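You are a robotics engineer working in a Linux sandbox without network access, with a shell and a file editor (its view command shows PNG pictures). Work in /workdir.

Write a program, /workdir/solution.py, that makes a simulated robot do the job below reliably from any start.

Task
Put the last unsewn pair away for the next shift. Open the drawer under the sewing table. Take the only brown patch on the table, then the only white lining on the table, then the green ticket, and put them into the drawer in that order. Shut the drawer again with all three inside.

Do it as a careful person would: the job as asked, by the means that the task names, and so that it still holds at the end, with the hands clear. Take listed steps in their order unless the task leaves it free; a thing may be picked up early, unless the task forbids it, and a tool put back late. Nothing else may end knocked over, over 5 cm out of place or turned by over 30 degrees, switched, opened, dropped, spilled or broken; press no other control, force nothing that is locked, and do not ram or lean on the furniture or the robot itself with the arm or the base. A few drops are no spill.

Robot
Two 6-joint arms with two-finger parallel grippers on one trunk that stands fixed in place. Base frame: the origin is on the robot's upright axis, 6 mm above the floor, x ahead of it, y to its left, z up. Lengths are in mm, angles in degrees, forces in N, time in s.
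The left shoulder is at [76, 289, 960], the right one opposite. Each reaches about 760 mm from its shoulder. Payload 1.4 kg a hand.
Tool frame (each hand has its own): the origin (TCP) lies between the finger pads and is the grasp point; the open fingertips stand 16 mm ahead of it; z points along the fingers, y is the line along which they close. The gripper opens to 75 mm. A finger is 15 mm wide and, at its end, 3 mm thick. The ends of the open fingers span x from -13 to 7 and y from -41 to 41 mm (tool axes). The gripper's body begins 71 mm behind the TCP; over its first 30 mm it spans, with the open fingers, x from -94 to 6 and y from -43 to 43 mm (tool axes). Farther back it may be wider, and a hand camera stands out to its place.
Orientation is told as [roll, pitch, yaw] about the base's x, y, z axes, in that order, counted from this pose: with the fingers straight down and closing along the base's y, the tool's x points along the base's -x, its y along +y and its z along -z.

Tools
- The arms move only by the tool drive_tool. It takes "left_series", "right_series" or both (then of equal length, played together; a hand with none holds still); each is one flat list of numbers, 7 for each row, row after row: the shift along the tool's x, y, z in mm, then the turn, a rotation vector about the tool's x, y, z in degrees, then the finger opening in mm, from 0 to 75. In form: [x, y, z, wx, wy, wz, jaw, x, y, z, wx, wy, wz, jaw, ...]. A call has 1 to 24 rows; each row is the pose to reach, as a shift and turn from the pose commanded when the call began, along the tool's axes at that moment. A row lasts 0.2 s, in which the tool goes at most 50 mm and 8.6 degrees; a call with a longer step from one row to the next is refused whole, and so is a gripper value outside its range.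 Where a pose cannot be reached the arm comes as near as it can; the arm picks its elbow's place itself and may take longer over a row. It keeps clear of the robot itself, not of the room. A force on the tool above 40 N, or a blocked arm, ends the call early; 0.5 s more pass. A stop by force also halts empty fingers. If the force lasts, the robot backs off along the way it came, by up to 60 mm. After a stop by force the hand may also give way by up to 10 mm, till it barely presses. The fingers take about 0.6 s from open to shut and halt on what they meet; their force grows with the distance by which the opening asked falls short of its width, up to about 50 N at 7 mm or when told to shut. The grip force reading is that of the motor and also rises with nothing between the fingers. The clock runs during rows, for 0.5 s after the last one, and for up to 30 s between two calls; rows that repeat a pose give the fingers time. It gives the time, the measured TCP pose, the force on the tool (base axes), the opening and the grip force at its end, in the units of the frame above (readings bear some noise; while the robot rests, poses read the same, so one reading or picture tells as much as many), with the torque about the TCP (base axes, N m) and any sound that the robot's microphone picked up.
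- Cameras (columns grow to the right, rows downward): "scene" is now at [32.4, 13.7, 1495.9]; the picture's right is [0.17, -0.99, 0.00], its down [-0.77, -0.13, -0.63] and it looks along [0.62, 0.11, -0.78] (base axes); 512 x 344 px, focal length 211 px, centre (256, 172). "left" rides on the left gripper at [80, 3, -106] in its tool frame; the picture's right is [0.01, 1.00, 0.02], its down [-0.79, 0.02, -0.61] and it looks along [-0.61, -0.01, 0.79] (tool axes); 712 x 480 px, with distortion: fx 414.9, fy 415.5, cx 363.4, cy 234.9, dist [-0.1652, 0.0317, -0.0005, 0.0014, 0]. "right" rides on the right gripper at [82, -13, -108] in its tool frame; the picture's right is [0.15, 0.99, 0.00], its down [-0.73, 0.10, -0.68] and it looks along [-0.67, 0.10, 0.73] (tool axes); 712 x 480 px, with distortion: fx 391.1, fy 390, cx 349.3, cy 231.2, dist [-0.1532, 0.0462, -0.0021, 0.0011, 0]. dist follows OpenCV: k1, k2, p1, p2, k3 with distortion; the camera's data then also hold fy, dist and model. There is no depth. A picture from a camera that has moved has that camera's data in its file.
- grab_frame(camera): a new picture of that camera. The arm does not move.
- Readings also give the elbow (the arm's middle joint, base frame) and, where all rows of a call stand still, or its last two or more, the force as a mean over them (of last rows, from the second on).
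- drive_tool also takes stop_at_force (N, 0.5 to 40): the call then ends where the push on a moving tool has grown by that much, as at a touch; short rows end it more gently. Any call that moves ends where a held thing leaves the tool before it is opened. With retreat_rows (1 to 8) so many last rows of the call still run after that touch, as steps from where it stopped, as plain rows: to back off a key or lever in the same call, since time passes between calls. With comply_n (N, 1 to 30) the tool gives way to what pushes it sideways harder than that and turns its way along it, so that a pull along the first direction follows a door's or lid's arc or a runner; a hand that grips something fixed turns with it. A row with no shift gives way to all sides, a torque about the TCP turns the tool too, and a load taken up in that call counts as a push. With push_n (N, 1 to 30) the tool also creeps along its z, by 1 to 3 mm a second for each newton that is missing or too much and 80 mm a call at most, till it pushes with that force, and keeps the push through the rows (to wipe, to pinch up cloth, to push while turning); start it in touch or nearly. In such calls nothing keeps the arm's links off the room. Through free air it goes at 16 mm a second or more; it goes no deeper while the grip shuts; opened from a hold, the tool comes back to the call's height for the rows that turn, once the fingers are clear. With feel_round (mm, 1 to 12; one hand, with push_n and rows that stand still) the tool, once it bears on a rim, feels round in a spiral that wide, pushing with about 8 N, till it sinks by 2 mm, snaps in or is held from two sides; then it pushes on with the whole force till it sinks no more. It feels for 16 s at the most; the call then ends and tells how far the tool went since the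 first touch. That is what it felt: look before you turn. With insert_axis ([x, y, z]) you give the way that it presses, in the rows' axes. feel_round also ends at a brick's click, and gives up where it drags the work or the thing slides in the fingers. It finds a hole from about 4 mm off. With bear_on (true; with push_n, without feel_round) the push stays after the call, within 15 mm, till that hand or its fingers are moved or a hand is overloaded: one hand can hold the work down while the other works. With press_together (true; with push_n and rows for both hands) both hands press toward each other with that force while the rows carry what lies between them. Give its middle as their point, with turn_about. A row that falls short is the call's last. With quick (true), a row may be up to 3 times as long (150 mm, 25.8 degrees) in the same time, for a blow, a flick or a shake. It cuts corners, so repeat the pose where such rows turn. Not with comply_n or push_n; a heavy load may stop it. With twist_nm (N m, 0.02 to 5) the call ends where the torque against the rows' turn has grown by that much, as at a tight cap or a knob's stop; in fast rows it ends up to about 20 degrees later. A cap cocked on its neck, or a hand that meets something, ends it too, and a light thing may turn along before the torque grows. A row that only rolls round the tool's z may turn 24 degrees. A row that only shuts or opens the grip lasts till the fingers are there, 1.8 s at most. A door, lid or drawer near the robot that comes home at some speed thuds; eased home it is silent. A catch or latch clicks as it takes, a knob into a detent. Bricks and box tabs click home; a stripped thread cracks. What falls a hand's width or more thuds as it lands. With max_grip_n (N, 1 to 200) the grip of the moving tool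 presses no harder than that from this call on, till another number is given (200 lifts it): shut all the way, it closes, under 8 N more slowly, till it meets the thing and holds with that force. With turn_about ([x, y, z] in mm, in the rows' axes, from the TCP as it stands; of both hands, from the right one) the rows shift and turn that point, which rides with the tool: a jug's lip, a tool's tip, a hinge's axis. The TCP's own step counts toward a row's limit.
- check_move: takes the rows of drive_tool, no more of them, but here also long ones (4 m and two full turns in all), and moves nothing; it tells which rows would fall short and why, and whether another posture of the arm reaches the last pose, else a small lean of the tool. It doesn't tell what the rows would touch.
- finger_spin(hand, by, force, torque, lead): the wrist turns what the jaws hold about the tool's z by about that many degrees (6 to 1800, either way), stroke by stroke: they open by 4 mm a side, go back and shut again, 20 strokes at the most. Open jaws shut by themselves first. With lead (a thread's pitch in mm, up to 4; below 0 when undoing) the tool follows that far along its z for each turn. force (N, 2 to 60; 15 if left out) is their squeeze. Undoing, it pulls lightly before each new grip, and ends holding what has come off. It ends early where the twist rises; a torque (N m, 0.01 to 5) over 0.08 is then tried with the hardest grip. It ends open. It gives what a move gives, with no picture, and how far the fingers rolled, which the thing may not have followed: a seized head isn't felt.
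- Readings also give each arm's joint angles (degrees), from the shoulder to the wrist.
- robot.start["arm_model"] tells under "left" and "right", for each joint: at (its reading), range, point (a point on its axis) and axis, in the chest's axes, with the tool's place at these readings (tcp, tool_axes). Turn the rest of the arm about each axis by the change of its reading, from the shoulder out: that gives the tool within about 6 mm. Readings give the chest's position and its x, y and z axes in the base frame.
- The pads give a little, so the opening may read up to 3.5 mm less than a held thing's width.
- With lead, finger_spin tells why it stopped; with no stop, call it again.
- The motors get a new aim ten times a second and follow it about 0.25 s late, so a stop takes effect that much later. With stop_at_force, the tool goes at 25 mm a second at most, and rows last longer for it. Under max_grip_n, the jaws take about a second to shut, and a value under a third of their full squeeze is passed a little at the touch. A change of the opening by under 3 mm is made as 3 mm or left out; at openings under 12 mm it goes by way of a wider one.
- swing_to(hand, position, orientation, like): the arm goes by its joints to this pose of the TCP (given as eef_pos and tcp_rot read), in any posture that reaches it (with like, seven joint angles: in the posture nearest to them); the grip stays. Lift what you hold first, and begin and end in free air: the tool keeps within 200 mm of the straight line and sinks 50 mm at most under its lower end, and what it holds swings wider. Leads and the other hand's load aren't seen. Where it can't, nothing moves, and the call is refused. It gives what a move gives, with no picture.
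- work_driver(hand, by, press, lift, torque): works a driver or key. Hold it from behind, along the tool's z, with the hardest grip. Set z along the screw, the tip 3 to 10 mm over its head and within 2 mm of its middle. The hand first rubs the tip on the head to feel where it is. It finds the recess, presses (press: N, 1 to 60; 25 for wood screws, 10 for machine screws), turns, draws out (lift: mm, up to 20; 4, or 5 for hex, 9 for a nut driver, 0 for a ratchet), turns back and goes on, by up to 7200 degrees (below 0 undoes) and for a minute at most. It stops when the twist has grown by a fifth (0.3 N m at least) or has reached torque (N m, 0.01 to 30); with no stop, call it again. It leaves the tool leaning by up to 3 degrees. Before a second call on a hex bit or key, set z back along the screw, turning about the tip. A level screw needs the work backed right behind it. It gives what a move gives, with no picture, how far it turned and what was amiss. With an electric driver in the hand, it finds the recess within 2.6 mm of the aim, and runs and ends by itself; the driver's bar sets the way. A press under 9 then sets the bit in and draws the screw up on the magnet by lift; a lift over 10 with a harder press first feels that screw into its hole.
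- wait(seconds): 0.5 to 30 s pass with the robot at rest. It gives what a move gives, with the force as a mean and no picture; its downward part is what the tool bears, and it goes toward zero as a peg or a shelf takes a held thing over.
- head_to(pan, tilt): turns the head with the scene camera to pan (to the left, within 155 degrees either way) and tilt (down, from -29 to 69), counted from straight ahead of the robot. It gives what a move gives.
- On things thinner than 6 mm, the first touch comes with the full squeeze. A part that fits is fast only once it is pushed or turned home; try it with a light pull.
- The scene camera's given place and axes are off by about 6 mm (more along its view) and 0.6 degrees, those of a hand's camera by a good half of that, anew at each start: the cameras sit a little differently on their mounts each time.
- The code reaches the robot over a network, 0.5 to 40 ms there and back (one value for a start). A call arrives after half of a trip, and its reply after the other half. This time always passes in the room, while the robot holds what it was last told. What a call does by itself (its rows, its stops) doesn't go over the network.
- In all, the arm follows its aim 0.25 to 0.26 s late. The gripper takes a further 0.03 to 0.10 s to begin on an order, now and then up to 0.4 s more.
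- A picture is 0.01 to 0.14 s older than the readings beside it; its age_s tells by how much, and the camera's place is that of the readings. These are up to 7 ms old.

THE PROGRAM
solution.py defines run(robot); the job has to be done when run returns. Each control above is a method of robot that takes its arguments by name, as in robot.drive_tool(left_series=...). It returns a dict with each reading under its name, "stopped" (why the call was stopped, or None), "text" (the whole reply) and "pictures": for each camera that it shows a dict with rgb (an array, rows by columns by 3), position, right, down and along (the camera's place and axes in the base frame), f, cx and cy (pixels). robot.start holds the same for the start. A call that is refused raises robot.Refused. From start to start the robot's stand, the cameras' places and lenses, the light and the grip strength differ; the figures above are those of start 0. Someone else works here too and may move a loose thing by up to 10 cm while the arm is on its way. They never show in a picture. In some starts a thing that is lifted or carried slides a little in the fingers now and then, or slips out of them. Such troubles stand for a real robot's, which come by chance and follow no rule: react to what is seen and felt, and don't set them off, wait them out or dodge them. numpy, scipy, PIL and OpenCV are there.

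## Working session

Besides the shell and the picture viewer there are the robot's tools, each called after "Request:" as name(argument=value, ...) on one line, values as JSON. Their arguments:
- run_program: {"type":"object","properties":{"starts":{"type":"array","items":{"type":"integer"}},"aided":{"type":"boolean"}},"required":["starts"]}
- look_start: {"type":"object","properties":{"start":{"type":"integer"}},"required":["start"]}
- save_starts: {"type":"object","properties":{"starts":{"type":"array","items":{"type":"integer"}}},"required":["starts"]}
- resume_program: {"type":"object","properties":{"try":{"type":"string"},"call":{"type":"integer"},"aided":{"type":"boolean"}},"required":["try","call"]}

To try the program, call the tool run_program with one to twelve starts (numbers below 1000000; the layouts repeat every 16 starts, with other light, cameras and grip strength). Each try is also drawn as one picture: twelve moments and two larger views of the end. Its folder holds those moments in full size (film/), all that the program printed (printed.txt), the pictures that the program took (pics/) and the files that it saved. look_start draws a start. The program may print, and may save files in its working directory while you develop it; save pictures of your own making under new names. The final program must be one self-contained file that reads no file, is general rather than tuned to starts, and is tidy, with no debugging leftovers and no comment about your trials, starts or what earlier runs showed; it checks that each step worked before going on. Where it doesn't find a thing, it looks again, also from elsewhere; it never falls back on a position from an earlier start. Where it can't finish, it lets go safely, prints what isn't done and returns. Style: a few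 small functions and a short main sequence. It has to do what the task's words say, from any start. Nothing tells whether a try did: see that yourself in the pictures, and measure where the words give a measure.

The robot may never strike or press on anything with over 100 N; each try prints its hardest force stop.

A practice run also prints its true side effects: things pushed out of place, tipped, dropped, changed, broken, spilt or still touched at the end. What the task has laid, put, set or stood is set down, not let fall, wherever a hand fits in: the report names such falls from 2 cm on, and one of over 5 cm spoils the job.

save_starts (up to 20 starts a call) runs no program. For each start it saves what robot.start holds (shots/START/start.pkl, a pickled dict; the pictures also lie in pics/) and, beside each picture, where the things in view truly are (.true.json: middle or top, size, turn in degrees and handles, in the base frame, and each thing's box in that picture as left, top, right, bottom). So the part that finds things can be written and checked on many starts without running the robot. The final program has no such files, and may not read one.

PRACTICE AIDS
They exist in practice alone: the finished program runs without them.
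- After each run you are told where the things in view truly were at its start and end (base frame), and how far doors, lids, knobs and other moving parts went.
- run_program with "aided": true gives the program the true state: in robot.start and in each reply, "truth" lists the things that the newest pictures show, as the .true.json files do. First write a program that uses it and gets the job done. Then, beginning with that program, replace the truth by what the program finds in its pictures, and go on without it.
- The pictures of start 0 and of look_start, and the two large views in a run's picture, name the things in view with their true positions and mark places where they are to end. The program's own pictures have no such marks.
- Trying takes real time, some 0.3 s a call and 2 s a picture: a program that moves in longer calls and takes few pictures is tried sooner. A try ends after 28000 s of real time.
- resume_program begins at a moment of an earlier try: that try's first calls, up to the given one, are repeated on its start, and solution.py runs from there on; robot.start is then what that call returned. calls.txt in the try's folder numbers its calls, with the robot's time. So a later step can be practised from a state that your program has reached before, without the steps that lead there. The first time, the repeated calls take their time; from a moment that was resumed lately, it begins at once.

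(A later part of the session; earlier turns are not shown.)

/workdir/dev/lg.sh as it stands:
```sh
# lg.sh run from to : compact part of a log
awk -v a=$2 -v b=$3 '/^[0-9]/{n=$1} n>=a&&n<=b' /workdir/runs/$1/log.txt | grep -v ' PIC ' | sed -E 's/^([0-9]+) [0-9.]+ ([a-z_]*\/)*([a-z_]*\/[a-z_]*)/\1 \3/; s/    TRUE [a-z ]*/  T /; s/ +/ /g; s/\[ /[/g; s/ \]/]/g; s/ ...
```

Request:
run_program(starts=[320,321,322,323,324,327,331,333], aided=true)

```text
start 320: the program ran to its end; ended at 342 s after 256 calls; force stops 0; side effects: none; picture: runs/017_start320/film.png
truly, at the start (base frame, mm): table drawer middle [726.0, -92.0, 659.0], slid to 0.0 (shut 0.0, open 230.0); brown patch middle [639.0, -218.0, 755.0], its own corners [[592.0, -144.0, 755.0], [575.0, -278.0, 755.0], [687.0, -292.0, 755.0], [704.0, -157.0, 755.0]], 100% lying open; white lining middle [626.0, 72.0, 755.0], its own corners [[570.0, 136.0, 755.0], [573.0, 5.0, 755.0], [686.0, 13.0, 755.0], [678.0, 139.0, 755.0]], 100% lying open; green bundle ticket middle [688.0, -63.0, 755.0], its own corners [[682.0, -28.0, 755.0], [651.0, -69.0, 755.0], [694.0, -98.0, 755.0], [725.0, -56.0, 755.0]], 100% lying open; upper tension knob middle [695.0, -435.0, 979.0], turned to -0.0 degrees (shut -180.0, open 180.0); main tension knob middle [699.0, -429.0, 864.0], turned to 0.0 degrees (shut -180.0, open 180.0)
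truly, at the end (base frame, mm): table drawer middle [726.0, -92.0, 659.0], slid to 0.0 (shut 0.0, open 230.0); brown patch middle [723.0, -81.0, 649.0], its own corners [[684.0, -2.0, 650.0], [652.0, -133.0, 653.0], [761.0, -160.0, 647.0], [793.0, -29.0, 647.0]], 100% lying open; white lining middle [699.0, -114.0, 653.0], its own corners [[649.0, -46.0, 660.0], [642.0, -177.0, 654.0], [755.0, -177.0, 648.0], [757.0, -51.0, 648.0]], 100% lying open; green bundle ticket middle [715.0, -108.0, 652.0], its own corners [[697.0, -78.0, 654.0], [683.0, -128.0, 654.0], [734.0, -139.0, 650.0], [747.0, -89.0, 651.0]], 100% lying open
truly, parts that move: table drawer slides from 0 (shut) to 230 (open) mm: 0 at the start, 0 to 211.9 on the way, 0 at the end; upper tension knob turns from -180 (shut) to 180 (open) degrees: -0 at the start, -0 to -0 on the way, -0 at the end; main tension knob turns from -180 (shut) to 180 (open) degrees: 0 at the start, 0 to 0 on the way, 0 at the end; foot pressure knob turns from -180 (shut) to 180 (open) degrees: 0 at the start, 0 to 0 on the way, 0 at the end; stitch length dial turns from -90 (shut) to 90 (open) degrees: -30 at the start, -30 to -30 on the way, -30 at the end; bobbin slide plate slides from 0 (shut) to 50 (open) mm: 0 at the start, 0 to 0 on the way, 0 at the end; reverse lever turns from 0 (shut) to 25 (open) degrees: -0 at the start, -0 to -0 on the way, -0 at the end; foot lifter lever turns from 0 (shut) to 80 (open) degrees: 80 at the start, 80 to 80 on the way, 80 at the end
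The patch, the lining and the ticket lie in the shut drawer.

start 321: the program ran to its end; ended at 342 s after 259 calls; force stops 0; side effects: none; picture: runs/017_start321/film.png
truly, at the start (base frame, mm): table drawer middle [531.0, 47.0, 656.0], slid to 38.8 (shut 0.0, open 230.0); brown patch middle [576.0, -77.0, 752.0], its own corners [[492.0, -53.0, 752.0], [567.0, -165.0, 752.0], [660.0, -102.0, 752.0], [585.0, 10.0, 752.0]], 100% lying open; white lining middle [376.0, 133.0, 752.0], its own corners [[292.0, 145.0, 752.0], [380.0, 47.0, 752.0], [460.0, 128.0, 752.0], [372.0, 218.0, 752.0]], 100% lying open; green bundle ticket middle [511.0, 72.0, 752.0], its own corners [[484.0, 94.0, 752.0], [488.0, 42.0, 752.0], [539.0, 49.0, 752.0], [535.0, 101.0, 752.0]], 100% lying open; silver bobbin middle [408.0, 10.0, 649.0], turned -15.0 degrees; silver bobbin middle [436.0, -19.0, 649.0], turned 15.0 degrees; silver bobbin middle [380.0, 38.0, 649.0], turned -45.0 degrees; white tailor chalk middle [506.0, -76.0, 647.0], turned -45.0 degrees; grey tie strip middle [583.0, 82.0, 753.0], its own corners [[538.0, 45.0, 752.0], [553.0, 198.0, 752.0], [566.0, 198.0, 752.0], [543.0, 58.0, 752.0]], 100% lying open
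truly, at the end (base frame, mm): table drawer middle [559.0, 74.0, 656.0], slid to 0.0 (shut 0.0, open 230.0); brown patch middle [540.0, 58.0, 649.0], its own corners [[460.0, 93.0, 654.0], [521.0, -27.0, 652.0], [621.0, 23.0, 646.0], [559.0, 144.0, 644.0]], 100% lying open; white lining middle [558.0, 44.0, 650.0], its own corners [[474.0, 56.0, 659.0], [562.0, -41.0, 652.0], [641.0, 40.0, 644.0], [552.0, 129.0, 645.0]], 100% lying open; green bundle ticket middle [559.0, 51.0, 651.0], its own corners [[530.0, 72.0, 650.0], [537.0, 21.0, 657.0], [587.0, 29.0, 651.0], [581.0, 81.0, 648.0]], 100% lying open
truly, parts that move: table drawer slides from 0 (shut) to 230 (open) mm: 38.8 at the start, -0 to 208.9 on the way, 0 at the end; bobbin slide plate slides from 0 (shut) to 50 (open) mm: 0 at the start, 0 to 0 on the way, 0 at the end; feed dog slides from -5 (shut) to 5 (open) mm: 0 at the start, 0 to 0 on the way, 0 at the end; presser foot slides from 0 (shut) to 12 (open) mm: 12 at the start, 12 to 12 on the way, 12 at the end; needle bar slides from -1 (shut) to 32 (open) mm: 0 at the start, 0 to 0 on the way, 0 at the end; foot lifter lever turns from 0 (shut) to 80 (open) degrees: 80 at the start, 80 to 80 on the way, 80 at the end; foot pressure knob turns from -180 (shut) to 180 (open) degrees: 0 at the start, 0 to 0 on the way, 0 at the end; main tension knob turns from -180 (shut) to 180 (open) degrees: 0 at the start, 0 to 0 on the way, 0 at the end
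The patch, the lining and the ticket lie in the shut drawer.

start 322: the program ran to its end; ended at 315 s after 231 calls; force stops 3, the hardest at 40 N; side effects: none; picture: runs/017_start322/film.png
truly, at the start (base frame, mm): table drawer middle [656.0, 17.0, 661.0], slid to 40.1 (shut 0.0, open 230.0); brown patch middle [704.0, -106.0, 758.0], its own corners [[619.0, -82.0, 758.0], [696.0, -193.0, 758.0], [789.0, -129.0, 758.0], [711.0, -18.0, 758.0]], 100% lying open; white lining middle [501.0, 102.0, 757.0], its own corners [[416.0, 113.0, 757.0], [506.0, 16.0, 757.0], [585.0, 98.0, 757.0], [496.0, 186.0, 757.0]], 100% lying open; green bundle ticket middle [637.0, 43.0, 757.0], its own corners [[609.0, 65.0, 757.0], [614.0, 13.0, 757.0], [665.0, 21.0, 757.0], [660.0, 72.0, 757.0]], 100% lying open; silver bobbin middle [505.0, 6.0, 654.0], turned -45.0 degrees; silver bobbin middle [533.0, -22.0, 654.0], turned -15.0 degrees; silver bobbin middle [562.0, -50.0, 654.0], turned 15.0 degrees; gold bobbin middle [565.0, 10.0, 654.0], turned -25.0 degrees
truly, at the end (base frame, mm): table drawer middle [684.0, 46.0, 661.0], slid to 0.0 (shut 0.0, open 230.0); brown patch middle [663.0, 34.0, 654.0], its own corners [[583.0, 69.0, 660.0], [643.0, -51.0, 656.0], [743.0, -1.0, 652.0], [682.0, 120.0, 650.0]], 100% lying open; white lining middle [669.0, 3.0, 657.0], its own corners [[585.0, -1.0, 668.0], [689.0, -80.0, 656.0], [752.0, 14.0, 650.0], [649.0, 85.0, 652.0]], 100% lying open; green bundle ticket middle [679.0, 23.0, 656.0], its own corners [[649.0, 42.0, 654.0], [659.0, -9.0, 658.0], [709.0, 4.0, 658.0], [699.0, 55.0, 654.0]], 100% lying open
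truly, parts that move: table drawer slides from 0 (shut) to 230 (open) mm: 40.1 at the start, -0 to 209.2 on the way, 0 at the end; bobbin slide plate slides from 0 (shut) to 50 (open) mm: 0 at the start, 0 to 0 on the way, 0 at the end; foot lifter lever turns from 0 (shut) to 80 (open) degrees: 80 at the start, 80 to 80 on the way, 80 at the end; foot pressure knob turns from -180 (shut) to 180 (open) degrees: 0 at the start, 0 to 0 on the way, 0 at the end; main tension knob turns from -180 (shut) to 180 (open) degrees: 0 at the start, 0 to 0 on the way, 0 at the end; needle bar slides from -1 (shut) to 32 (open) mm: 0 at the start, 0 to 0 on the way, 0 at the end; presser foot slides from 0 (shut) to 12 (open) mm: 12 at the start, 12 to 12 on the way, 12 at the end; feed dog slides from -5 (shut) to 5 (open) mm: 0 at the start, 0 to 0 on the way, 0 at the end
The patch, the lining and the ticket lie in the shut drawer.

start 323: the program ran to its end; ended at 467 s after 350 calls; force stops 0; side effects: none; picture: runs/017_start323/film.png
truly, at the start (base frame, mm): table drawer middle [538.0, -169.0, 672.0], slid to 33.2 (shut 0.0, open 230.0); brown patch middle [414.0, -221.0, 768.0], its own corners [[432.0, -135.0, 768.0], [326.0, -219.0, 768.0], [396.0, -307.0, 768.0], [502.0, -222.0, 768.0]], 100% lying open; white lining middle [606.0, -4.0, 768.0], its own corners [[611.0, 81.0, 768.0], [522.0, -15.0, 768.0], [609.0, -88.0, 768.0], [691.0, 7.0, 768.0]], 100% lying open; green bundle ticket middle [557.0, -144.0, 768.0], its own corners [[577.0, -114.0, 768.0], [526.0, -123.0, 768.0], [537.0, -173.0, 768.0], [588.0, -165.0, 768.0]], 100% lying open; upper tension knob middle [302.0, -415.0, 992.0], turned to -0.0 degrees (shut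 -180.0, open 180.0); main tension knob middle [309.0, -414.0, 877.0], turned to 0.0 degrees (shut -180.0, open 180.0); presser foot middle [400.0, -433.0, 809.0], slid to 12.0 (shut 0.0, open 12.0); bobbin slide plate middle [417.0, -394.0, 768.0], slid to 0.0 (shut 0.0, open 50.0); feed dog middle [391.0, -425.0, 766.0], slid to 0.0 (shut -5.0, open 5.0); grey tie strip middle [574.0, -215.0, 769.0], its own corners [[533.0, -173.0, 768.0], [687.0, -174.0, 768.0], [688.0, -188.0, 768.0], [546.0, -177.0, 768.0]], 100% lying open; white tailor chalk middle [414.0, -154.0, 663.0], turned -131.0 degrees; gold bobbin middle [499.0, -109.0, 665.0], turned -91.0 degrees; silver bobbin middle [465.0, -80.0, 665.0], turned -71.0 degrees; silver bobbin middle [491.0, -50.0, 665.0], turned -101.0 degrees; silver bobbin middle [517.0, -19.0, 665.0], turned -131.0 degrees; gold bobbin middle [525.0, -79.0, 665.0], turned -111.0 degrees
truly, at the end (base frame, mm): table drawer middle [563.0, -191.0, 672.0], slid to 0.2 (shut 0.0, open 230.0); brown patch middle [562.0, -194.0, 662.0], its own corners [[578.0, -107.0, 663.0], [475.0, -194.0, 667.0], [546.0, -280.0, 660.0], [650.0, -194.0, 660.0]], 100% lying open; white lining middle [560.0, -170.0, 666.0], its own corners [[554.0, -86.0, 674.0], [477.0, -192.0, 670.0], [573.0, -253.0, 661.0], [642.0, -148.0, 661.0]], 100% lying open; green bundle ticket middle [562.0, -189.0, 665.0], its own corners [[572.0, -155.0, 666.0], [526.0, -179.0, 668.0], [552.0, -223.0, 665.0], [598.0, -200.0, 663.0]], 100% lying open; slower key middle [86.0, -646.0, 982.0], slid to -0.0 (shut 0.0, open 2.0); faster key middle [67.0, -667.0, 982.0], slid to -0.0 (shut 0.0, open 2.0); counter reset key middle [49.0, -688.0, 982.0], slid to -0.0 (shut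 0.0, open 2.0); winder latch middle [255.0, -598.0, 1030.0], turned to 0.0 degrees (shut 0.0, open 22.0); gold bobbin middle [269.0, -579.0, 1032.0], turned -131.0 degrees; bobbin winder spindle middle [269.0, -579.0, 1027.0], turned to 0.0 degrees (shut 0.0, open 360.0); lamp key middle [49.0, -688.0, 946.0], slid to -0.0 (shut 0.0, open 2.0); handwheel middle [113.0, -749.0, 964.0], turned to -0.0 degrees (shut 0.0, open 360.0); upper tension knob middle [302.0, -415.0, 992.0], turned to -0.0 degrees (shut -180.0, open 180.0); reverse lever middle [116.0, -626.0, 841.0], turned to -0.0 degrees (shut 0.0, open 25.0); foot pressure knob middle [409.0, -437.0, 1039.0], turned to 0.0 degrees (shut -180.0, open 180.0); black screwdriver middle [104.0, -578.0, 774.0], turned 21.0 degrees
truly, parts that move: table drawer slides from 0 (shut) to 230 (open) mm: 33.2 at the start, -0 to 206.8 on the way, 0.2 at the end; upper tension knob turns from -180 (shut) to 180 (open) degrees: -0 at the start, -0 to -0 on the way, -0 at the end; main tension knob turns from -180 (shut) to 180 (open) degrees: 0 at the start, 0 to 0 on the way, 0 at the end; presser foot slides from 0 (shut) to 12 (open) mm: 12 at the start, 12 to 12 on the way, 12 at the end; bobbin slide plate slides from 0 (shut) to 50 (open) mm: 0 at the start, 0 to 0 on the way, 0 at the end; feed dog slides from -5 (shut) to 5 (open) mm: 0 at the start, 0 to 0 on the way, 0 at the end; stitch length dial turns from -90 (shut) to 90 (open) degrees: -30 at the start, -30 to -30 on the way, -30 at the end; reverse lever turns from 0 (shut) to 25 (open) degrees: -0 at the start, -0 to -0 on the way, -0 at the end
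The patch, the lining and the ticket lie in the shut drawer.

start 324: the program ran to its end; ended at 343 s after 252 calls; force stops 0; side effects: none; picture: runs/017_start324/film.png
truly, at the start (base frame, mm): table drawer middle [547.0, 79.0, 655.0], slid to 37.9 (shut 0.0, open 230.0); brown patch middle [602.0, -41.0, 751.0], its own corners [[516.0, -24.0, 751.0], [601.0, -129.0, 751.0], [688.0, -58.0, 751.0], [603.0, 47.0, 752.0]], 100% lying open; white lining middle [384.0, 150.0, 751.0], its own corners [[299.0, 154.0, 751.0], [395.0, 65.0, 751.0], [468.0, 153.0, 751.0], [372.0, 234.0, 751.0]], 100% lying open; green bundle ticket middle [524.0, 101.0, 751.0], its own corners [[494.0, 121.0, 751.0], [503.0, 70.0, 751.0], [553.0, 82.0, 751.0], [544.0, 133.0, 751.0]], 100% lying open; grey tie strip middle [595.0, 119.0, 753.0], its own corners [[553.0, 78.0, 751.0], [553.0, 231.0, 751.0], [567.0, 233.0, 751.0], [557.0, 91.0, 751.0]], 100% lying open; silver bobbin middle [396.0, 56.0, 648.0], turned -40.0 degrees; silver bobbin middle [427.0, 31.0, 648.0], turned -10.0 degrees; silver bobbin middle [458.0, 5.0, 648.0], turned 20.0 degrees; white tailor chalk middle [532.0, -45.0, 646.0], turned -40.0 degrees
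truly, at the end (base frame, mm): table drawer middle [571.0, 108.0, 655.0], slid to 0.1 (shut 0.0, open 230.0); brown patch middle [572.0, 85.0, 648.0], its own corners [[487.0, 106.0, 654.0], [567.0, -2.0, 650.0], [657.0, 65.0, 644.0], [576.0, 173.0, 643.0]], 100% lying open; white lining middle [576.0, 79.0, 650.0], its own corners [[492.0, 77.0, 658.0], [595.0, -4.0, 651.0], [660.0, 89.0, 644.0], [558.0, 162.0, 645.0]], 100% lying open; green bundle ticket middle [585.0, 85.0, 650.0], its own corners [[555.0, 104.0, 650.0], [565.0, 54.0, 659.0], [615.0, 66.0, 650.0], [605.0, 116.0, 646.0]], 100% lying open
truly, parts that move: table drawer slides from 0 (shut) to 230 (open) mm: 37.9 at the start, -0 to 206 on the way, 0.1 at the end; main tension knob turns from -180 (shut) to 180 (open) degrees: 0 at the start, 0 to 0 on the way, 0 at the end; bobbin slide plate slides from 0 (shut) to 50 (open) mm: 0 at the start, 0 to 0 on the way, 0 at the end; presser foot slides from 0 (shut) to 12 (open) mm: 12 at the start, 12 to 12 on the way, 12 at the end; needle bar slides from -1 (shut) to 32 (open) mm: 0 at the start, 0 to 0 on the way, 0 at the end; foot lifter lever turns from 0 (shut) to 80 (open) degrees: 80 at the start, 80 to 80 on the way, 80 at the end; foot pressure knob turns from -180 (shut) to 180 (open) degrees: 0 at the start, 0 to 0 on the way, 0 at the end; feed dog slides from -5 (shut) to 5 (open) mm: 0 at the start, 0 to 0 on the way, 0 at the end
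The patch, the lining and the ticket lie in the shut drawer.

start 327: the program ran to its end; ended at 303 s after 229 calls; force stops 0; side effects: none; picture: runs/017_start327/film.png
truly, at the start (base frame, mm): table drawer middle [708.0, -6.0, 673.0], slid to 0.0 (shut 0.0, open 230.0); brown patch middle [728.0, -158.0, 770.0], its own corners [[643.0, -134.0, 770.0], [720.0, -245.0, 770.0], [812.0, -181.0, 770.0], [735.0, -70.0, 770.0]], 100% lying open; white lining middle [524.0, 49.0, 769.0], its own corners [[440.0, 60.0, 769.0], [529.0, -37.0, 769.0], [608.0, 46.0, 769.0], [519.0, 134.0, 769.0]], 100% lying open; green bundle ticket middle [660.0, -10.0, 769.0], its own corners [[632.0, 12.0, 769.0], [637.0, -39.0, 769.0], [688.0, -32.0, 769.0], [683.0, 20.0, 769.0]], 100% lying open
truly, at the end (base frame, mm): table drawer middle [708.0, -6.0, 673.0], slid to -0.0 (shut 0.0, open 230.0); brown patch middle [713.0, -30.0, 666.0], its own corners [[632.0, 4.0, 667.0], [695.0, -115.0, 669.0], [794.0, -64.0, 662.0], [732.0, 56.0, 662.0]], 100% lying open; white lining middle [720.0, -40.0, 667.0], its own corners [[640.0, -13.0, 673.0], [709.0, -124.0, 669.0], [802.0, -60.0, 663.0], [731.0, 44.0, 663.0]], 100% lying open; green bundle ticket middle [717.0, -41.0, 669.0], its own corners [[692.0, -16.0, 668.0], [690.0, -67.0, 673.0], [742.0, -66.0, 670.0], [743.0, -15.0, 664.0]], 100% lying open
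truly, parts that move: table drawer slides from 0 (shut) to 230 (open) mm: 0 at the start, 0 to 198.9 on the way, -0 at the end; bobbin slide plate slides from 0 (shut) to 50 (open) mm: 0 at the start, 0 to 0 on the way, 0 at the end; presser foot slides from 0 (shut) to 12 (open) mm: 12 at the start, 12 to 12 on the way, 12 at the end; main tension knob turns from -180 (shut) to 180 (open) degrees: 0 at the start, 0 to 0 on the way, 0 at the end; needle bar slides from -1 (shut) to 32 (open) mm: 0 at the start, 0 to 0 on the way, 0 at the end; foot lifter lever turns from 0 (shut) to 80 (open) degrees: 80 at the start, 80 to 80 on the way, 80 at the end; foot pressure knob turns from -180 (shut) to 180 (open) degrees: 0 at the start, 0 to 0 on the way, 0 at the end; feed dog slides from -5 (shut) to 5 (open) mm: 0 at the start, 0 to 0 on the way, 0 at the end
The patch, the lining and the ticket lie in the shut drawer.

start 331: the program ran to its end; ended at 322 s after 238 calls; force stops 0; side effects: none; picture: runs/017_start331/film.png
truly, at the start (base frame, mm): table drawer middle [513.0, 12.0, 659.0], slid to 37.7 (shut 0.0, open 230.0); brown patch middle [556.0, -113.0, 756.0], its own corners [[472.0, -88.0, 756.0], [547.0, -200.0, 756.0], [641.0, -138.0, 756.0], [566.0, -25.0, 756.0]], 100% lying open; white lining middle [358.0, 98.0, 756.0], its own corners [[274.0, 111.0, 756.0], [361.0, 13.0, 756.0], [442.0, 93.0, 756.0], [354.0, 183.0, 756.0]], 100% lying open; green bundle ticket middle [493.0, 37.0, 755.0], its own corners [[465.0, 59.0, 755.0], [469.0, 7.0, 755.0], [520.0, 14.0, 755.0], [516.0, 66.0, 755.0]], 100% lying open; silver bobbin middle [362.0, 5.0, 653.0], turned -46.0 degrees; silver bobbin middle [417.0, -53.0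, 653.0], turned 14.0 degrees; silver bobbin middle [390.0, -24.0, 653.0], turned -16.0 degrees; grey tie strip middle [565.0, 47.0, 757.0], its own corners [[519.0, 10.0, 756.0], [535.0, 163.0, 756.0], [548.0, 163.0, 756.0], [524.0, 23.0, 756.0]], 100% lying open; white tailor chalk middle [487.0, -110.0, 651.0], turned -46.0 degrees
truly, at the end (base frame, mm): table drawer middle [540.0, 39.0, 659.0], slid to 0.0 (shut 0.0, open 230.0); brown patch middle [527.0, 40.0, 652.0], its own corners [[448.0, 79.0, 653.0], [503.0, -45.0, 657.0], [605.0, 1.0, 649.0], [550.0, 124.0, 648.0]], 100% lying open; white lining middle [539.0, -12.0, 655.0], its own corners [[456.0, -26.0, 664.0], [567.0, -92.0, 648.0], [620.0, 9.0, 648.0], [510.0, 67.0, 651.0]], 100% lying open; green bundle ticket middle [537.0, 9.0, 656.0], its own corners [[509.0, 31.0, 655.0], [513.0, -20.0, 661.0], [564.0, -13.0, 656.0], [560.0, 38.0, 652.0]], 100% lying open
truly, parts that move: table drawer slides from 0 (shut) to 230 (open) mm: 37.7 at the start, -0 to 189.9 on the way, 0 at the end; bobbin slide plate slides from 0 (shut) to 50 (open) mm: 0 at the start, 0 to 0 on the way, 0 at the end; foot pressure knob turns from -180 (shut) to 180 (open) degrees: 0 at the start, 0 to 0 on the way, 0 at the end; presser foot slides from 0 (shut) to 12 (open) mm: 12 at the start, 12 to 12 on the way, 12 at the end; needle bar slides from -1 (shut) to 32 (open) mm: 0 at the start, 0 to 0 on the way, 0 at the end; foot lifter lever turns from 0 (shut) to 80 (open) degrees: 80 at the start, 80 to 80 on the way, 80 at the end; feed dog slides from -5 (shut) to 5 (open) mm: 0 at the start, 0 to 0 on the way, 0 at the end; main tension knob turns from -180 (shut) to 180 (open) degrees: 0 at the start, 0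 to 0 on the way, 0 at the end
The patch, the lining and the ticket lie in the shut drawer.

start 333: the program ran to its end; ended at 346 s after 253 calls; force stops 0; side effects: none; picture: runs/017_start333/film.png
truly, at the start (base frame, mm): table drawer middle [589.0, -104.0, 668.0], slid to 25.3 (shut 0.0, open 230.0); brown patch middle [457.0, -146.0, 764.0], its own corners [[477.0, -61.0, 764.0], [369.0, -142.0, 764.0], [437.0, -232.0, 764.0], [545.0, -151.0, 765.0]], 100% lying open; white lining middle [656.0, 65.0, 764.0], its own corners [[664.0, 149.0, 764.0], [571.0, 56.0, 764.0], [656.0, -20.0, 764.0], [740.0, 73.0, 764.0]], 100% lying open; green bundle ticket middle [602.0, -74.0, 764.0], its own corners [[623.0, -45.0, 764.0], [572.0, -52.0, 764.0], [582.0, -102.0, 764.0], [633.0, -95.0, 764.0]], 100% lying open; upper tension knob middle [339.0, -337.0, 989.0], turned to -0.0 degrees (shut -180.0, open 180.0); main tension knob middle [347.0, -336.0, 873.0], turned to 0.0 degrees (shut -180.0, open 180.0); foot pressure knob middle [445.0, -362.0, 1035.0], turned to 0.0 degrees (shut -180.0, open 180.0); needle bar middle [427.0, -349.0, 840.0], slid to 0.0 (shut -1.0, open 32.0); presser foot middle [436.0, -358.0, 805.0], slid to 12.0 (shut 0.0, open 12.0); bobbin slide plate middle [455.0, -320.0, 765.0], slid to 0.0 (shut 0.0, open 50.0); feed dog middle [427.0, -349.0, 762.0], slid to 0.0 (shut -5.0, open 5.0); silver bobbin middle [518.0, -12.0, 661.0], turned -72.0 degrees; white tailor chalk middle [465.0, -85.0, 659.0], turned -132.0 degrees; silver bobbin middle [545.0, 17.0, 661.0], turned -102.0 degrees; silver bobbin middle [571.0, 47.0, 661.0], turned -132.0 degrees; grey tie strip middle [617.0, -145.0, 766.0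], its own corners [[577.0, -102.0, 764.0], [731.0, -108.0, 764.0], [732.0, -122.0, 764.0], [591.0, -106.0, 764.0]], 100% lying open
truly, at the end (base frame, mm): table drawer middle [607.0, -121.0, 668.0], slid to 0.0 (shut 0.0, open 230.0); brown patch middle [582.0, -100.0, 661.0], its own corners [[618.0, -21.0, 668.0], [497.0, -78.0, 665.0], [545.0, -180.0, 659.0], [667.0, -121.0, 656.0]], 100% lying open; drawer under the table top [581.0, -97.0, 656.0], turned -132.0 degrees; white lining middle [569.0, -97.0, 664.0], its own corners [[597.0, -18.0, 672.0], [485.0, -85.0, 666.0], [548.0, -179.0, 660.0], [653.0, -109.0, 658.0]], 100% lying open; green bundle ticket middle [572.0, -121.0, 662.0], its own corners [[593.0, -93.0, 662.0], [542.0, -99.0, 664.0], [551.0, -150.0, 662.0], [602.0, -144.0, 660.0]], 100% lying open; faster key middle [97.0, -581.0, 978.0], slid to -0.0 (shut 0.0, open 2.0); counter reset key middle [78.0, -602.0, 978.0], slid to -0.0 (shut 0.0, open 2.0); winder latch middle [287.0, -519.0, 1026.0], turned to 0.0 degrees (shut 0.0, open 22.0); handwheel middle [140.0, -665.0, 960.0], turned to -0.0 degrees (shut 0.0, open 360.0); gold bobbin middle [301.0, -500.0, 1028.0], turned -132.0 degrees; upper tension knob middle [339.0, -337.0, 989.0], turned to -0.0 degrees (shut -180.0, open 180.0); screwdriver cord middle [144.0, -495.0, 766.0]; foot pressure knob middle [445.0, -362.0, 1035.0], turned to 0.0 degrees (shut -180.0, open 180.0); paint brush middle [65.0, -703.0, 772.0], turned -50.0 degrees; main tension knob middle [347.0, -336.0, 873.0], turned to 0.0 degrees (shut -180.0, open 180.0)
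truly, parts that move: table drawer slides from 0 (shut) to 230 (open) mm: 25.3 at the start, -0 to 210.8 on the way, 0 at the end; upper tension knob turns from -180 (shut) to 180 (open) degrees: -0 at the start, -0 to -0 on the way, -0 at the end; main tension knob turns from -180 (shut) to 180 (open) degrees: 0 at the start, 0 to 0 on the way, 0 at the end; foot pressure knob turns from -180 (shut) to 180 (open) degrees: 0 at the start, 0 to 0 on the way, 0 at the end; needle bar slides from -1 (shut) to 32 (open) mm: 0 at the start, 0 to 0 on the way, 0 at the end; presser foot slides from 0 (shut) to 12 (open) mm: 12 at the start, 12 to 12 on the way, 12 at the end; bobbin slide plate slides from 0 (shut) to 50 (open) mm: 0 at the start, 0 to 0 on the way, 0 at the end; feed dog slides from -5 (shut) to 5 (open) mm: 0 at the start, 0 to 0 on the way, 0 at the end
The patch, the lining and the ticket lie in the shut drawer.
```

```bash
cd /workdir && python3 dev/dg.py 017_start322 017_start323; grep -c CHECK runs/017*/log.txt | xargs; grep -h "heard" runs/017*/log.txt | awk '{print $3}' | sort | uniq -c; for d in runs/017*; do python3 dev/dg.py $(basename $d) | grep -o "over=[-0-9]*\|NONE\|noEdge\|noCross\|w0.0" | xargs; done
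```

```text
017_start322 
  13:Hr215,42,50,0,90 h2.43 h1.60 w9.6 
  33:Sr45,0,-65 57:Tr-78,12,-15,90,-115,70 over=16 66:!!take/touch/shift ol passed its limit at 40 N (the readings are from after the stop); the commanded pose is now the measured one w1.7 top17 top-93 IN brown [ -52    4 -103] 
  84:Sr55,15,50 110:Tr79,18,0,90,-115,70 over=17 118:!!take/reach/shift ol passed its limit at 40 N (the readings are from after the stop); the commanded pose is now the measured one w1.4 top15 top-80 IN white [ -69  -23 -101] 
  138:Sl75,-30,-35 177:Tr31,18,0,90,-70,50 over=24 188:!!take/reach ol passed its limit at 40 N (the readings are from after the stop); the commanded pose is now the measured one w1.4 top19 top-97 IN green [ -64  -12 -101] 
  210:Hr0,50,42,0,90 h2.71 h2.17 w9.6
017_start323 
  13:Hl215,42,80,-30,90 h1.32 h1.29 w9.7 
  36:Sr75,0,-50 63:Tr-63,24,0,-90,-115,70 over=13 w46.8 top0 
  91:Sr75,0,35 109:Tr-51,24,0,-90,-85,60 over=13 w47.0 top0 
  138:Sr85,0,-90 
  142:Sr75,15,50 164:Tr-32,24,0,-90,-100,70 over=8 w1.1 top7 top-95 IN brown [ -42   -2 -106] 
  198:Sl55,0,65 224:Tl89,24,-15,90,-100,70 over=3 w1.3 top10 top-93 IN white [ -58   14 -102] 
  257:Sr75,15,35 289:Tl50,24,0,-90,-70,50 over=21 w1.0 top21 top-100 IN green [ -44    0 -103] 
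  328:Hl0,80,42,-15,90 h2.21 h2.18 w9.7
runs/017_start320/log.txt:0 runs/017_start321/log.txt:0 runs/017_start322/log.txt:0 runs/017_start323/log.txt:0 runs/017_start324/log.txt:0 runs/017_start327/log.txt:0 runs/017_start331/log.txt:0 runs/017_start333/log.txt:0
      3 move_drawer/touch/shift
over=17 over=19 over=17
over=20 over=10 over=22
over=16 over=17 over=24
over=13 over=13 over=8 over=3 over=21
over=18 over=11 over=20
over=22 over=20 over=25
over=18 over=24 over=24
over=13 over=14 over=21
```

```bash
cd /workdir && sh dev/lg.sh 017_start322 60 68 110; sh dev/lg.sh 017_start322 113 121 110;  sh dev/lg.sh 017_start322 183 191 110; echo; sh dev/lg.sh 017_start323 62 82 110
```

```text
60 take/travel r [-56 -74 45] aim [2 -1 -2] [12 -15 90] F [-2 4 4] w 56 0
 T [56 -84 0] top 1 1 [21 -5 1] [-16 -135 0] [93 -165 1] [129 -35 1]
 > find_edge 0.53 12 4 [0 -75 5]
 > crossing -68.0
62 take/reach r [-60 -65 12] aim [3 1 -4] [12 -15 90] F [-2 1 5] w 56 0
63 reach/shift r [-56 -64 6] aim [2 0 -3] [12 -15 90] F [-2 1 3] w 56 0
 T [56 -84 0] top 1 1 [21 -5 1] [-16 -135 0] [93 -165 1] [129 -35 1]
 > find_edge 0.69 -2 2 [0 -65 -9]
 > crossing -128.0
65 take/reach r [7 -115 -2] aim [16 -10 -9] [10 -11 90] F [-24 12 13] w 56 0
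66 touch/shift r [6 -112 1] aim [23 -13 -12] [9 -8 91] F [0 0 1] w 56 0 !! stops so far: 1, the hardest at 40 
 > crossing -112.0
67 take/reach r [-2 -111 -13] aim [1 3 13] [14 -16 92] F [3 -3 -6] w 56 0 !! stops so far: 1, the hardest at 4
68 reach/shift r [0 -111 4] aim [-1 5 8] [13 -17 91] F [3 -4 -6] w 56 0 !! stops so far: 1, the hardest at 40 
 T [45 80 -0] top 1 1 [-17 138 0] [2 8 0] [113 31 1] [90 154 0]
 > find_edge 0.34 3 4 [4 82 3]
114 take/reach r [-46 82 4] aim [-8 1 2] [19 -2 90] F [-1 1 5] w 55 0 !! stops so far: 1, the hardest at 40 N
115 reach/shift r [-52 81 4] aim [-9 2 4] [19 -2 91] F [1 1 0] w 55 0 !! stops so far: 1, the hardest at 40 N
 T [45 80 -0] top 1 1 [-17 138 0] [2 8 0] [113 31 1] [90 154 0]
 > find_edge 0.40 -9 1 [4 82 -8]
117 take/reach r [11 76 -8] aim [7 6 -5] [18 0 91] F [-24 2 15] w 55 0 !! stops so far: 1, the hardest at 40 N
118 reach/shift r [10 78 -6] aim [14 10 -11] [17 1 92] F [-2 1 0] w 55 0 !! stops so far: 2, the hardest at 40
119 touch/shift r [10 77 -7] aim [6 1 1] [17 0 92] F [-10 1 5] w 55 0 !! stops so far: 2, the hardest at 40 N
120 touch/shift r [11 77 -7] aim [11 1 1] [17 1 92] F [-17 3 7] w 55 0 !! stops so far: 2, the hardest at 40 N
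121 take/reach r [0 83 -7] aim [1 0 8] [19 -1 90] F [3 -1 -4] w 55 0 !! stops so far: 2, the hardest at 40 N
183 take/travel r [-303 -282 205] aim [4 -4 -11] [45 -45 91] F [0 0 2] w 56 0 !! stops so far: 2, the hardest 
184 take/travel r [-50 28 53] aim [0 6 -3] [19 -2 89] F [1 1 0] w 56 0 !! stops so far: 2, the hardest at 40 N
 T [11 38 -0] top -0 1 [4 73 0] [-24 29 0] [21 4 0] [49 48 0]
 > find_edge 0.52 8 4 [4 35 8]
 > crossing 47.0
186 take/reach r [-55 49 10] aim [1 1 1] [19 -1 90] F [-2 0 4] w 56 0 !! stops so far: 2, the hardest at 40 N
 T [11 38 -0] top -0 1 [4 73 0] [-24 29 0] [21 4 0] [49 48 0]
 > find_edge 0.60 -8 2 [4 50 -7]
 > crossing 10.0
188 take/reach r [9 21 -4] aim [25 -8 -10] [17 4 92] F [0 0 -2] w 56 0 !! stops so far: 3, the hardest at 40 N
189 touch/shift r [10 18 -6] aim [5 2 1] [18 4 92] F [-9 3 4] w 56 0 !! stops so far: 3, the hardest at 40 N
190 touch/shift r [11 18 -5] aim [11 3 1] [18 5 93] F [-16 4 7] w 56 0 !! stops so far: 3, the hardest at 40 N
191 touch/shift r [11 18 -5] aim [16 3 1] [18 6 93] F [-21 4 11] w 56 0 !! stops so far: 3, the hardest at 40 
 > crossing 30.0

62 slide_to_edge/shift r [61 -46 33] aim [1 3 8] [73 -1 -49] F [2 7 -3] w 0 46
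 T [52 -48 0] top 0 1 [7 27 0] [-13 -107 0] [98 -123 0] [118 11 0]
 > outline brown patch [-16 -144] [116 16] mid [50 -64]
 > find_edge 0.44 3 0 [3 -54 -1]
 > choose the brown patch's rim right [-63 24 0 -90 -115 70] room 27
65 take/travel r [-51 -52 51] aim [0 -2 -3] [25 -1 -89] F [2 -3 4] w 56 0
 T [52 -48 0] top 0 1 [7 27 0] [-13 -107 0] [98 -123 0] [118 11 0]
 > find_edge 0.34 0 -4 [3 -54 -1]
 > crossing -62.0
67 take/reach r [-54 -54 2] aim [0 3 -2] [24 -1 -90] F [4 -5 3] w 56 0
68 reach/shift r [-55 -50 1] aim [0 1 -2] [24 -1 -89] F [4 -6 3] w 56 0
 T [52 -48 0] top 0 1 [7 27 0] [-13 -107 0] [98 -123 0] [118 11 0]
 > find_edge 0.36 -5 -3 [3 -53 -6]
 > crossing -28.0
70 take/reach r [-9 -17 -6] aim [2 -2 -2] [25 -1 -89] F [-1 0 1] w 56 0
71 reach/shift r [-7 -16 -8] aim [2 -4 -3] [25 -1 -89] F [-2 3 1] w 56 0
72 touch/shift r [-1 -20 -11] aim [2 0 1] [25 -1 -89] F [-1 2 -1] w 56 0
73 touch/shift r [5 -20 -15] aim [1 0 4] [25 -1 -90] F [-2 3 -2] w 56 0
74 touch/shift r [10 -22 -16] aim [2 2 6] [25 -1 -90] F [-2 4 -3] w 56 0
75 touch/shift r [15 -22 -17] aim [3 2 6] [25 -1 -90] F [-3 6 -4] w 56 0
76 touch/shift r [21 -23 -17] aim [3 2 7] [25 -1 -90] F [-2 3 -1] w 56 1
77 touch/shift r [25 -23 -19] aim [6 2 8] [25 -1 -90] F [-3 5 -4] w 56 1
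78 touch/shift r [29 -22 -21] aim [8 1 10] [25 -1 -91] F [-3 3 -4] w 56 1
79 touch/shift r [33 -22 -23] aim [9 1 12] [26 -1 -90] F [-5 7 -6] w 56 1
80 touch/shift r [34 -21 -24] aim [14 0 13] [26 0 -91] F [-7 4 -2] w 56 2
81 touch/shift r [35 -21 -24] aim [19 0 13] [26 0 -92] F [-8 3 -2] w 56 1
 > crossing -22.0
82 take/reach r [21 -21 -18] aim [0 9 14] [26 -2 -90] F [3 -4 -1] w 56 1
```

```bash
cd /workdir && sh dev/lg.sh 017_start323 212 224 110 | grep -v "touch/"; sh dev/lg.sh 017_start324 100 122 110 | grep -v "touch/" | tail -n 16; cd dev; cat os1.py
```

```text
212 slide_to_edge/shift l [93 164 16] aim [-16 -3 -15] [52 0 66] F [10 3 0] w 0 46
 T [73 170 0] top 0 1 [21 238 0] [17 106 0] [132 109 0] [130 234 0]
 > outline white lining [-11 63] [127 228] mid [58 146] 1.44 [134 163 -4]
 > find_edge 0.06 -12 -2 None
214 slide_to_edge/shift l [90 124 16] aim [-14 -7 -15] [52 0 66] F [7 1 2] w 0 46
 T [69 133 0] top 0 1 [16 199 0] [16 67 0] [129 73 0] [124 199 0]
 > outline white lining [-9 34] [125 185] mid [58 110] 1.52 [134 151 0]
 > find_edge 0.06 -9 -0 None
216 slide_to_edge/shift l [85 103 16] aim [-13 -8 -15] [52 0 66] F [5 1 2] w 0 45
 T [66 113 0] top 0 1 [12 178 0] [13 48 0] [126 55 0] [120 180 0]
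 > outline white lining [-11 16] [123 167] mid [56 92] 1.66 [131 148 4]
 > find_edge 0.07 -11 -1 None
218 slide_to_edge/shift l [79 102 16] aim [-15 -7 -15] [52 0 66] F [8 1 0] w 0 46
 T [59 112 0] top 0 1 [4 177 0] [7 45 0] [121 55 0] [112 180 0]
 > outline white lining [-17 17] [117 166] mid [50 92] 1.76 [131 146 4]
 > find_edge 0.08 -10 -1 None
220 slide_to_edge/shift l [75 101 16] aim [-15 -6 -15] [52 0 66] F [6 1 1] w 0 46
 T [56 111 0] top 0 1 [1 176 0] [4 44 0] [118 54 0] [108 179 0]
 > outline white lining [-19 19] [111 164] mid [46 92] 1.74 [128 143 4]
 > find_edge 0.08 -10 -0 None
222 slide_to_edge/relax l [76 103 16] aim [0 -2 0] [51 1 66] F [-3 -1 -1] w 0 46
223 slide_to_edge/shift l [75 104 45] aim [4 -3 11] [53 1 66] F [0 1 -1] w 0 46
 T [53 111 0] top 0 1 [-3 175 0] [3 44 0] [116 55 0] [105 180 0]
 > outline white lining [-21 14] [113 165] mid [46 90] 1.81 [131 149 4]
 > find_edge 0.19 -8 -1 [9 98 13]
 > choose the white lining's rim left [89 24 -15 90 -100 70] room 30
 T [55 83 0] top 1 1 [-1 147 0] [3 16 0] [116 26 1] [107 151 0]
 > outline white lining [-10 9] [114 162] mid [52 86] 1.36 [125 152 0]
 > find_edge 0.43 0 0 [-0 87 0]
113 slide_to_edge/shift l [45 82 3] aim [-8 4 -15] [74 -1 50] F [1 6 6] w 0 45
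 T [47 80 0] top 1 1 [-11 143 0] [-3 12 0] [110 25 1] [97 150 0]
 > outline white lining [-19 7] [107 160] mid [44 84] 1.34 [125 152 2]
 > find_edge 0.43 -1 0 [-1 85 1]
115 slide_to_edge/relax l [46 81 4] aim [-1 0 -1] [73 -1 50] F [0 -4 0] w 0 46
116 slide_to_edge/shift l [48 86 35] aim [0 -4 8] [73 0 50] F [0 -4 -3] w 0 46
 T [46 82 0] top 1 1 [-11 145 0] [-4 14 0] [109 25 1] [97 151 0]
 > outline white lining [-15 7] [111 164] mid [48 86] 1.35 [125 155 -2]
 > find_edge 0.42 3 -0 [1 87 1]
 > choose the white lining's rim right [85 30 0 90 -100 70] room 30
119 park/travel l [415 423 260] aim [0 0 8] [68 4 -5] F [1 0 -1] w 0 46
120 park/travel l [167 861 420] aim [-3 -3 5] [68 36 -55] F [-1 -2 -6] w 0 46
122 take/travel r [-254 -296 196] aim [3 3 -6] [56 -43 97] F [-1 2 2] w 55 0
# replay one slide with overlays: os1.py run from to
from ve import *
t=None; ims=[]
for n in range(int(sys.argv[2]),int(sys.argv[3])+1):
    for f in glob.glob(f'/workdir/runs/{sys.argv[1]}/f{n:03d}_*'):
        r,pic,arm=load(f); T=Table(*r['T']); t=t or Table(*r['table']); t=t.shifted(UP*arm.lowest(t))
        t,o=see_overhang(arm,t,r['piece']); print(n,'%.2f %.0f %.1f'%find_edge.score,T.local(t.base((0,170,0))),o is not None and (o.min(0),o.max(0)))
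        im=base(pic); dots(im,pic,t.base(grid([0],np.arange(-200,400,6))),(0,0,255),2)
        if o is not None: dots(im,pic,t.base(o@np.eye(2,3)),(255,0,0),2)
        ims.append(im)
sheet(ims,4,380)
```

```bash
cd /workdir/dev; python3 os1.py 017_start323 221 224; cp o.png o1.png; python3 os1.py 017_start324 114 117; python3 -c "
import cv2,numpy as np
a,b=cv2.imread('o1.png'),cv2.imread('o.png'); cv2.imwrite('o.png',cv2.resize(np.vstack([a[:,:760],b[:,:760]]),None,fx=1.6,fy=1.6))"; python3 ov.py 016 017
```

```text
221 0.08 -10 -0.8 [ 19.3 178.8  13.2] (array([-19.8,  19.1]), array([111.8, 164.9]))
224 0.12 -17 -1.8 [  0.6 179.1  42.1] (array([-7.8, 53.3]), array([121.7, 167.2]))
114 0.43 -9 -0.2 [ -1.2 171.8   1.1] (array([-18.4,   7.2]), array([108.4, 160.4]))
117 0.43 -4 0.0 [ -5.2 171.8  33. ] (array([-16.1,  40.3]), array([112.1, 147.7]))
brown patch pressed [-2.1  1.3  4.1  6.4  7.8]
brown patch lifted [0.  2.2 4.5 6.5 8.3]
white lining pressed [-9.  -6.2  5.1  9.5 12.3] 195/160:-8 198/172:-7 198/174:-7 198/176:-9 198/178:-8 322/107:-7
white lining lifted [-6.2 -3.6  4.1 10.2 11.2] 198/124:-6 201/128:-6
green ticket pressed [-6.  -4.  -1.6 -0.4  1.4]
green ticket lifted [-2.9 -2.1 -1.1  0.1  1.6]
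```

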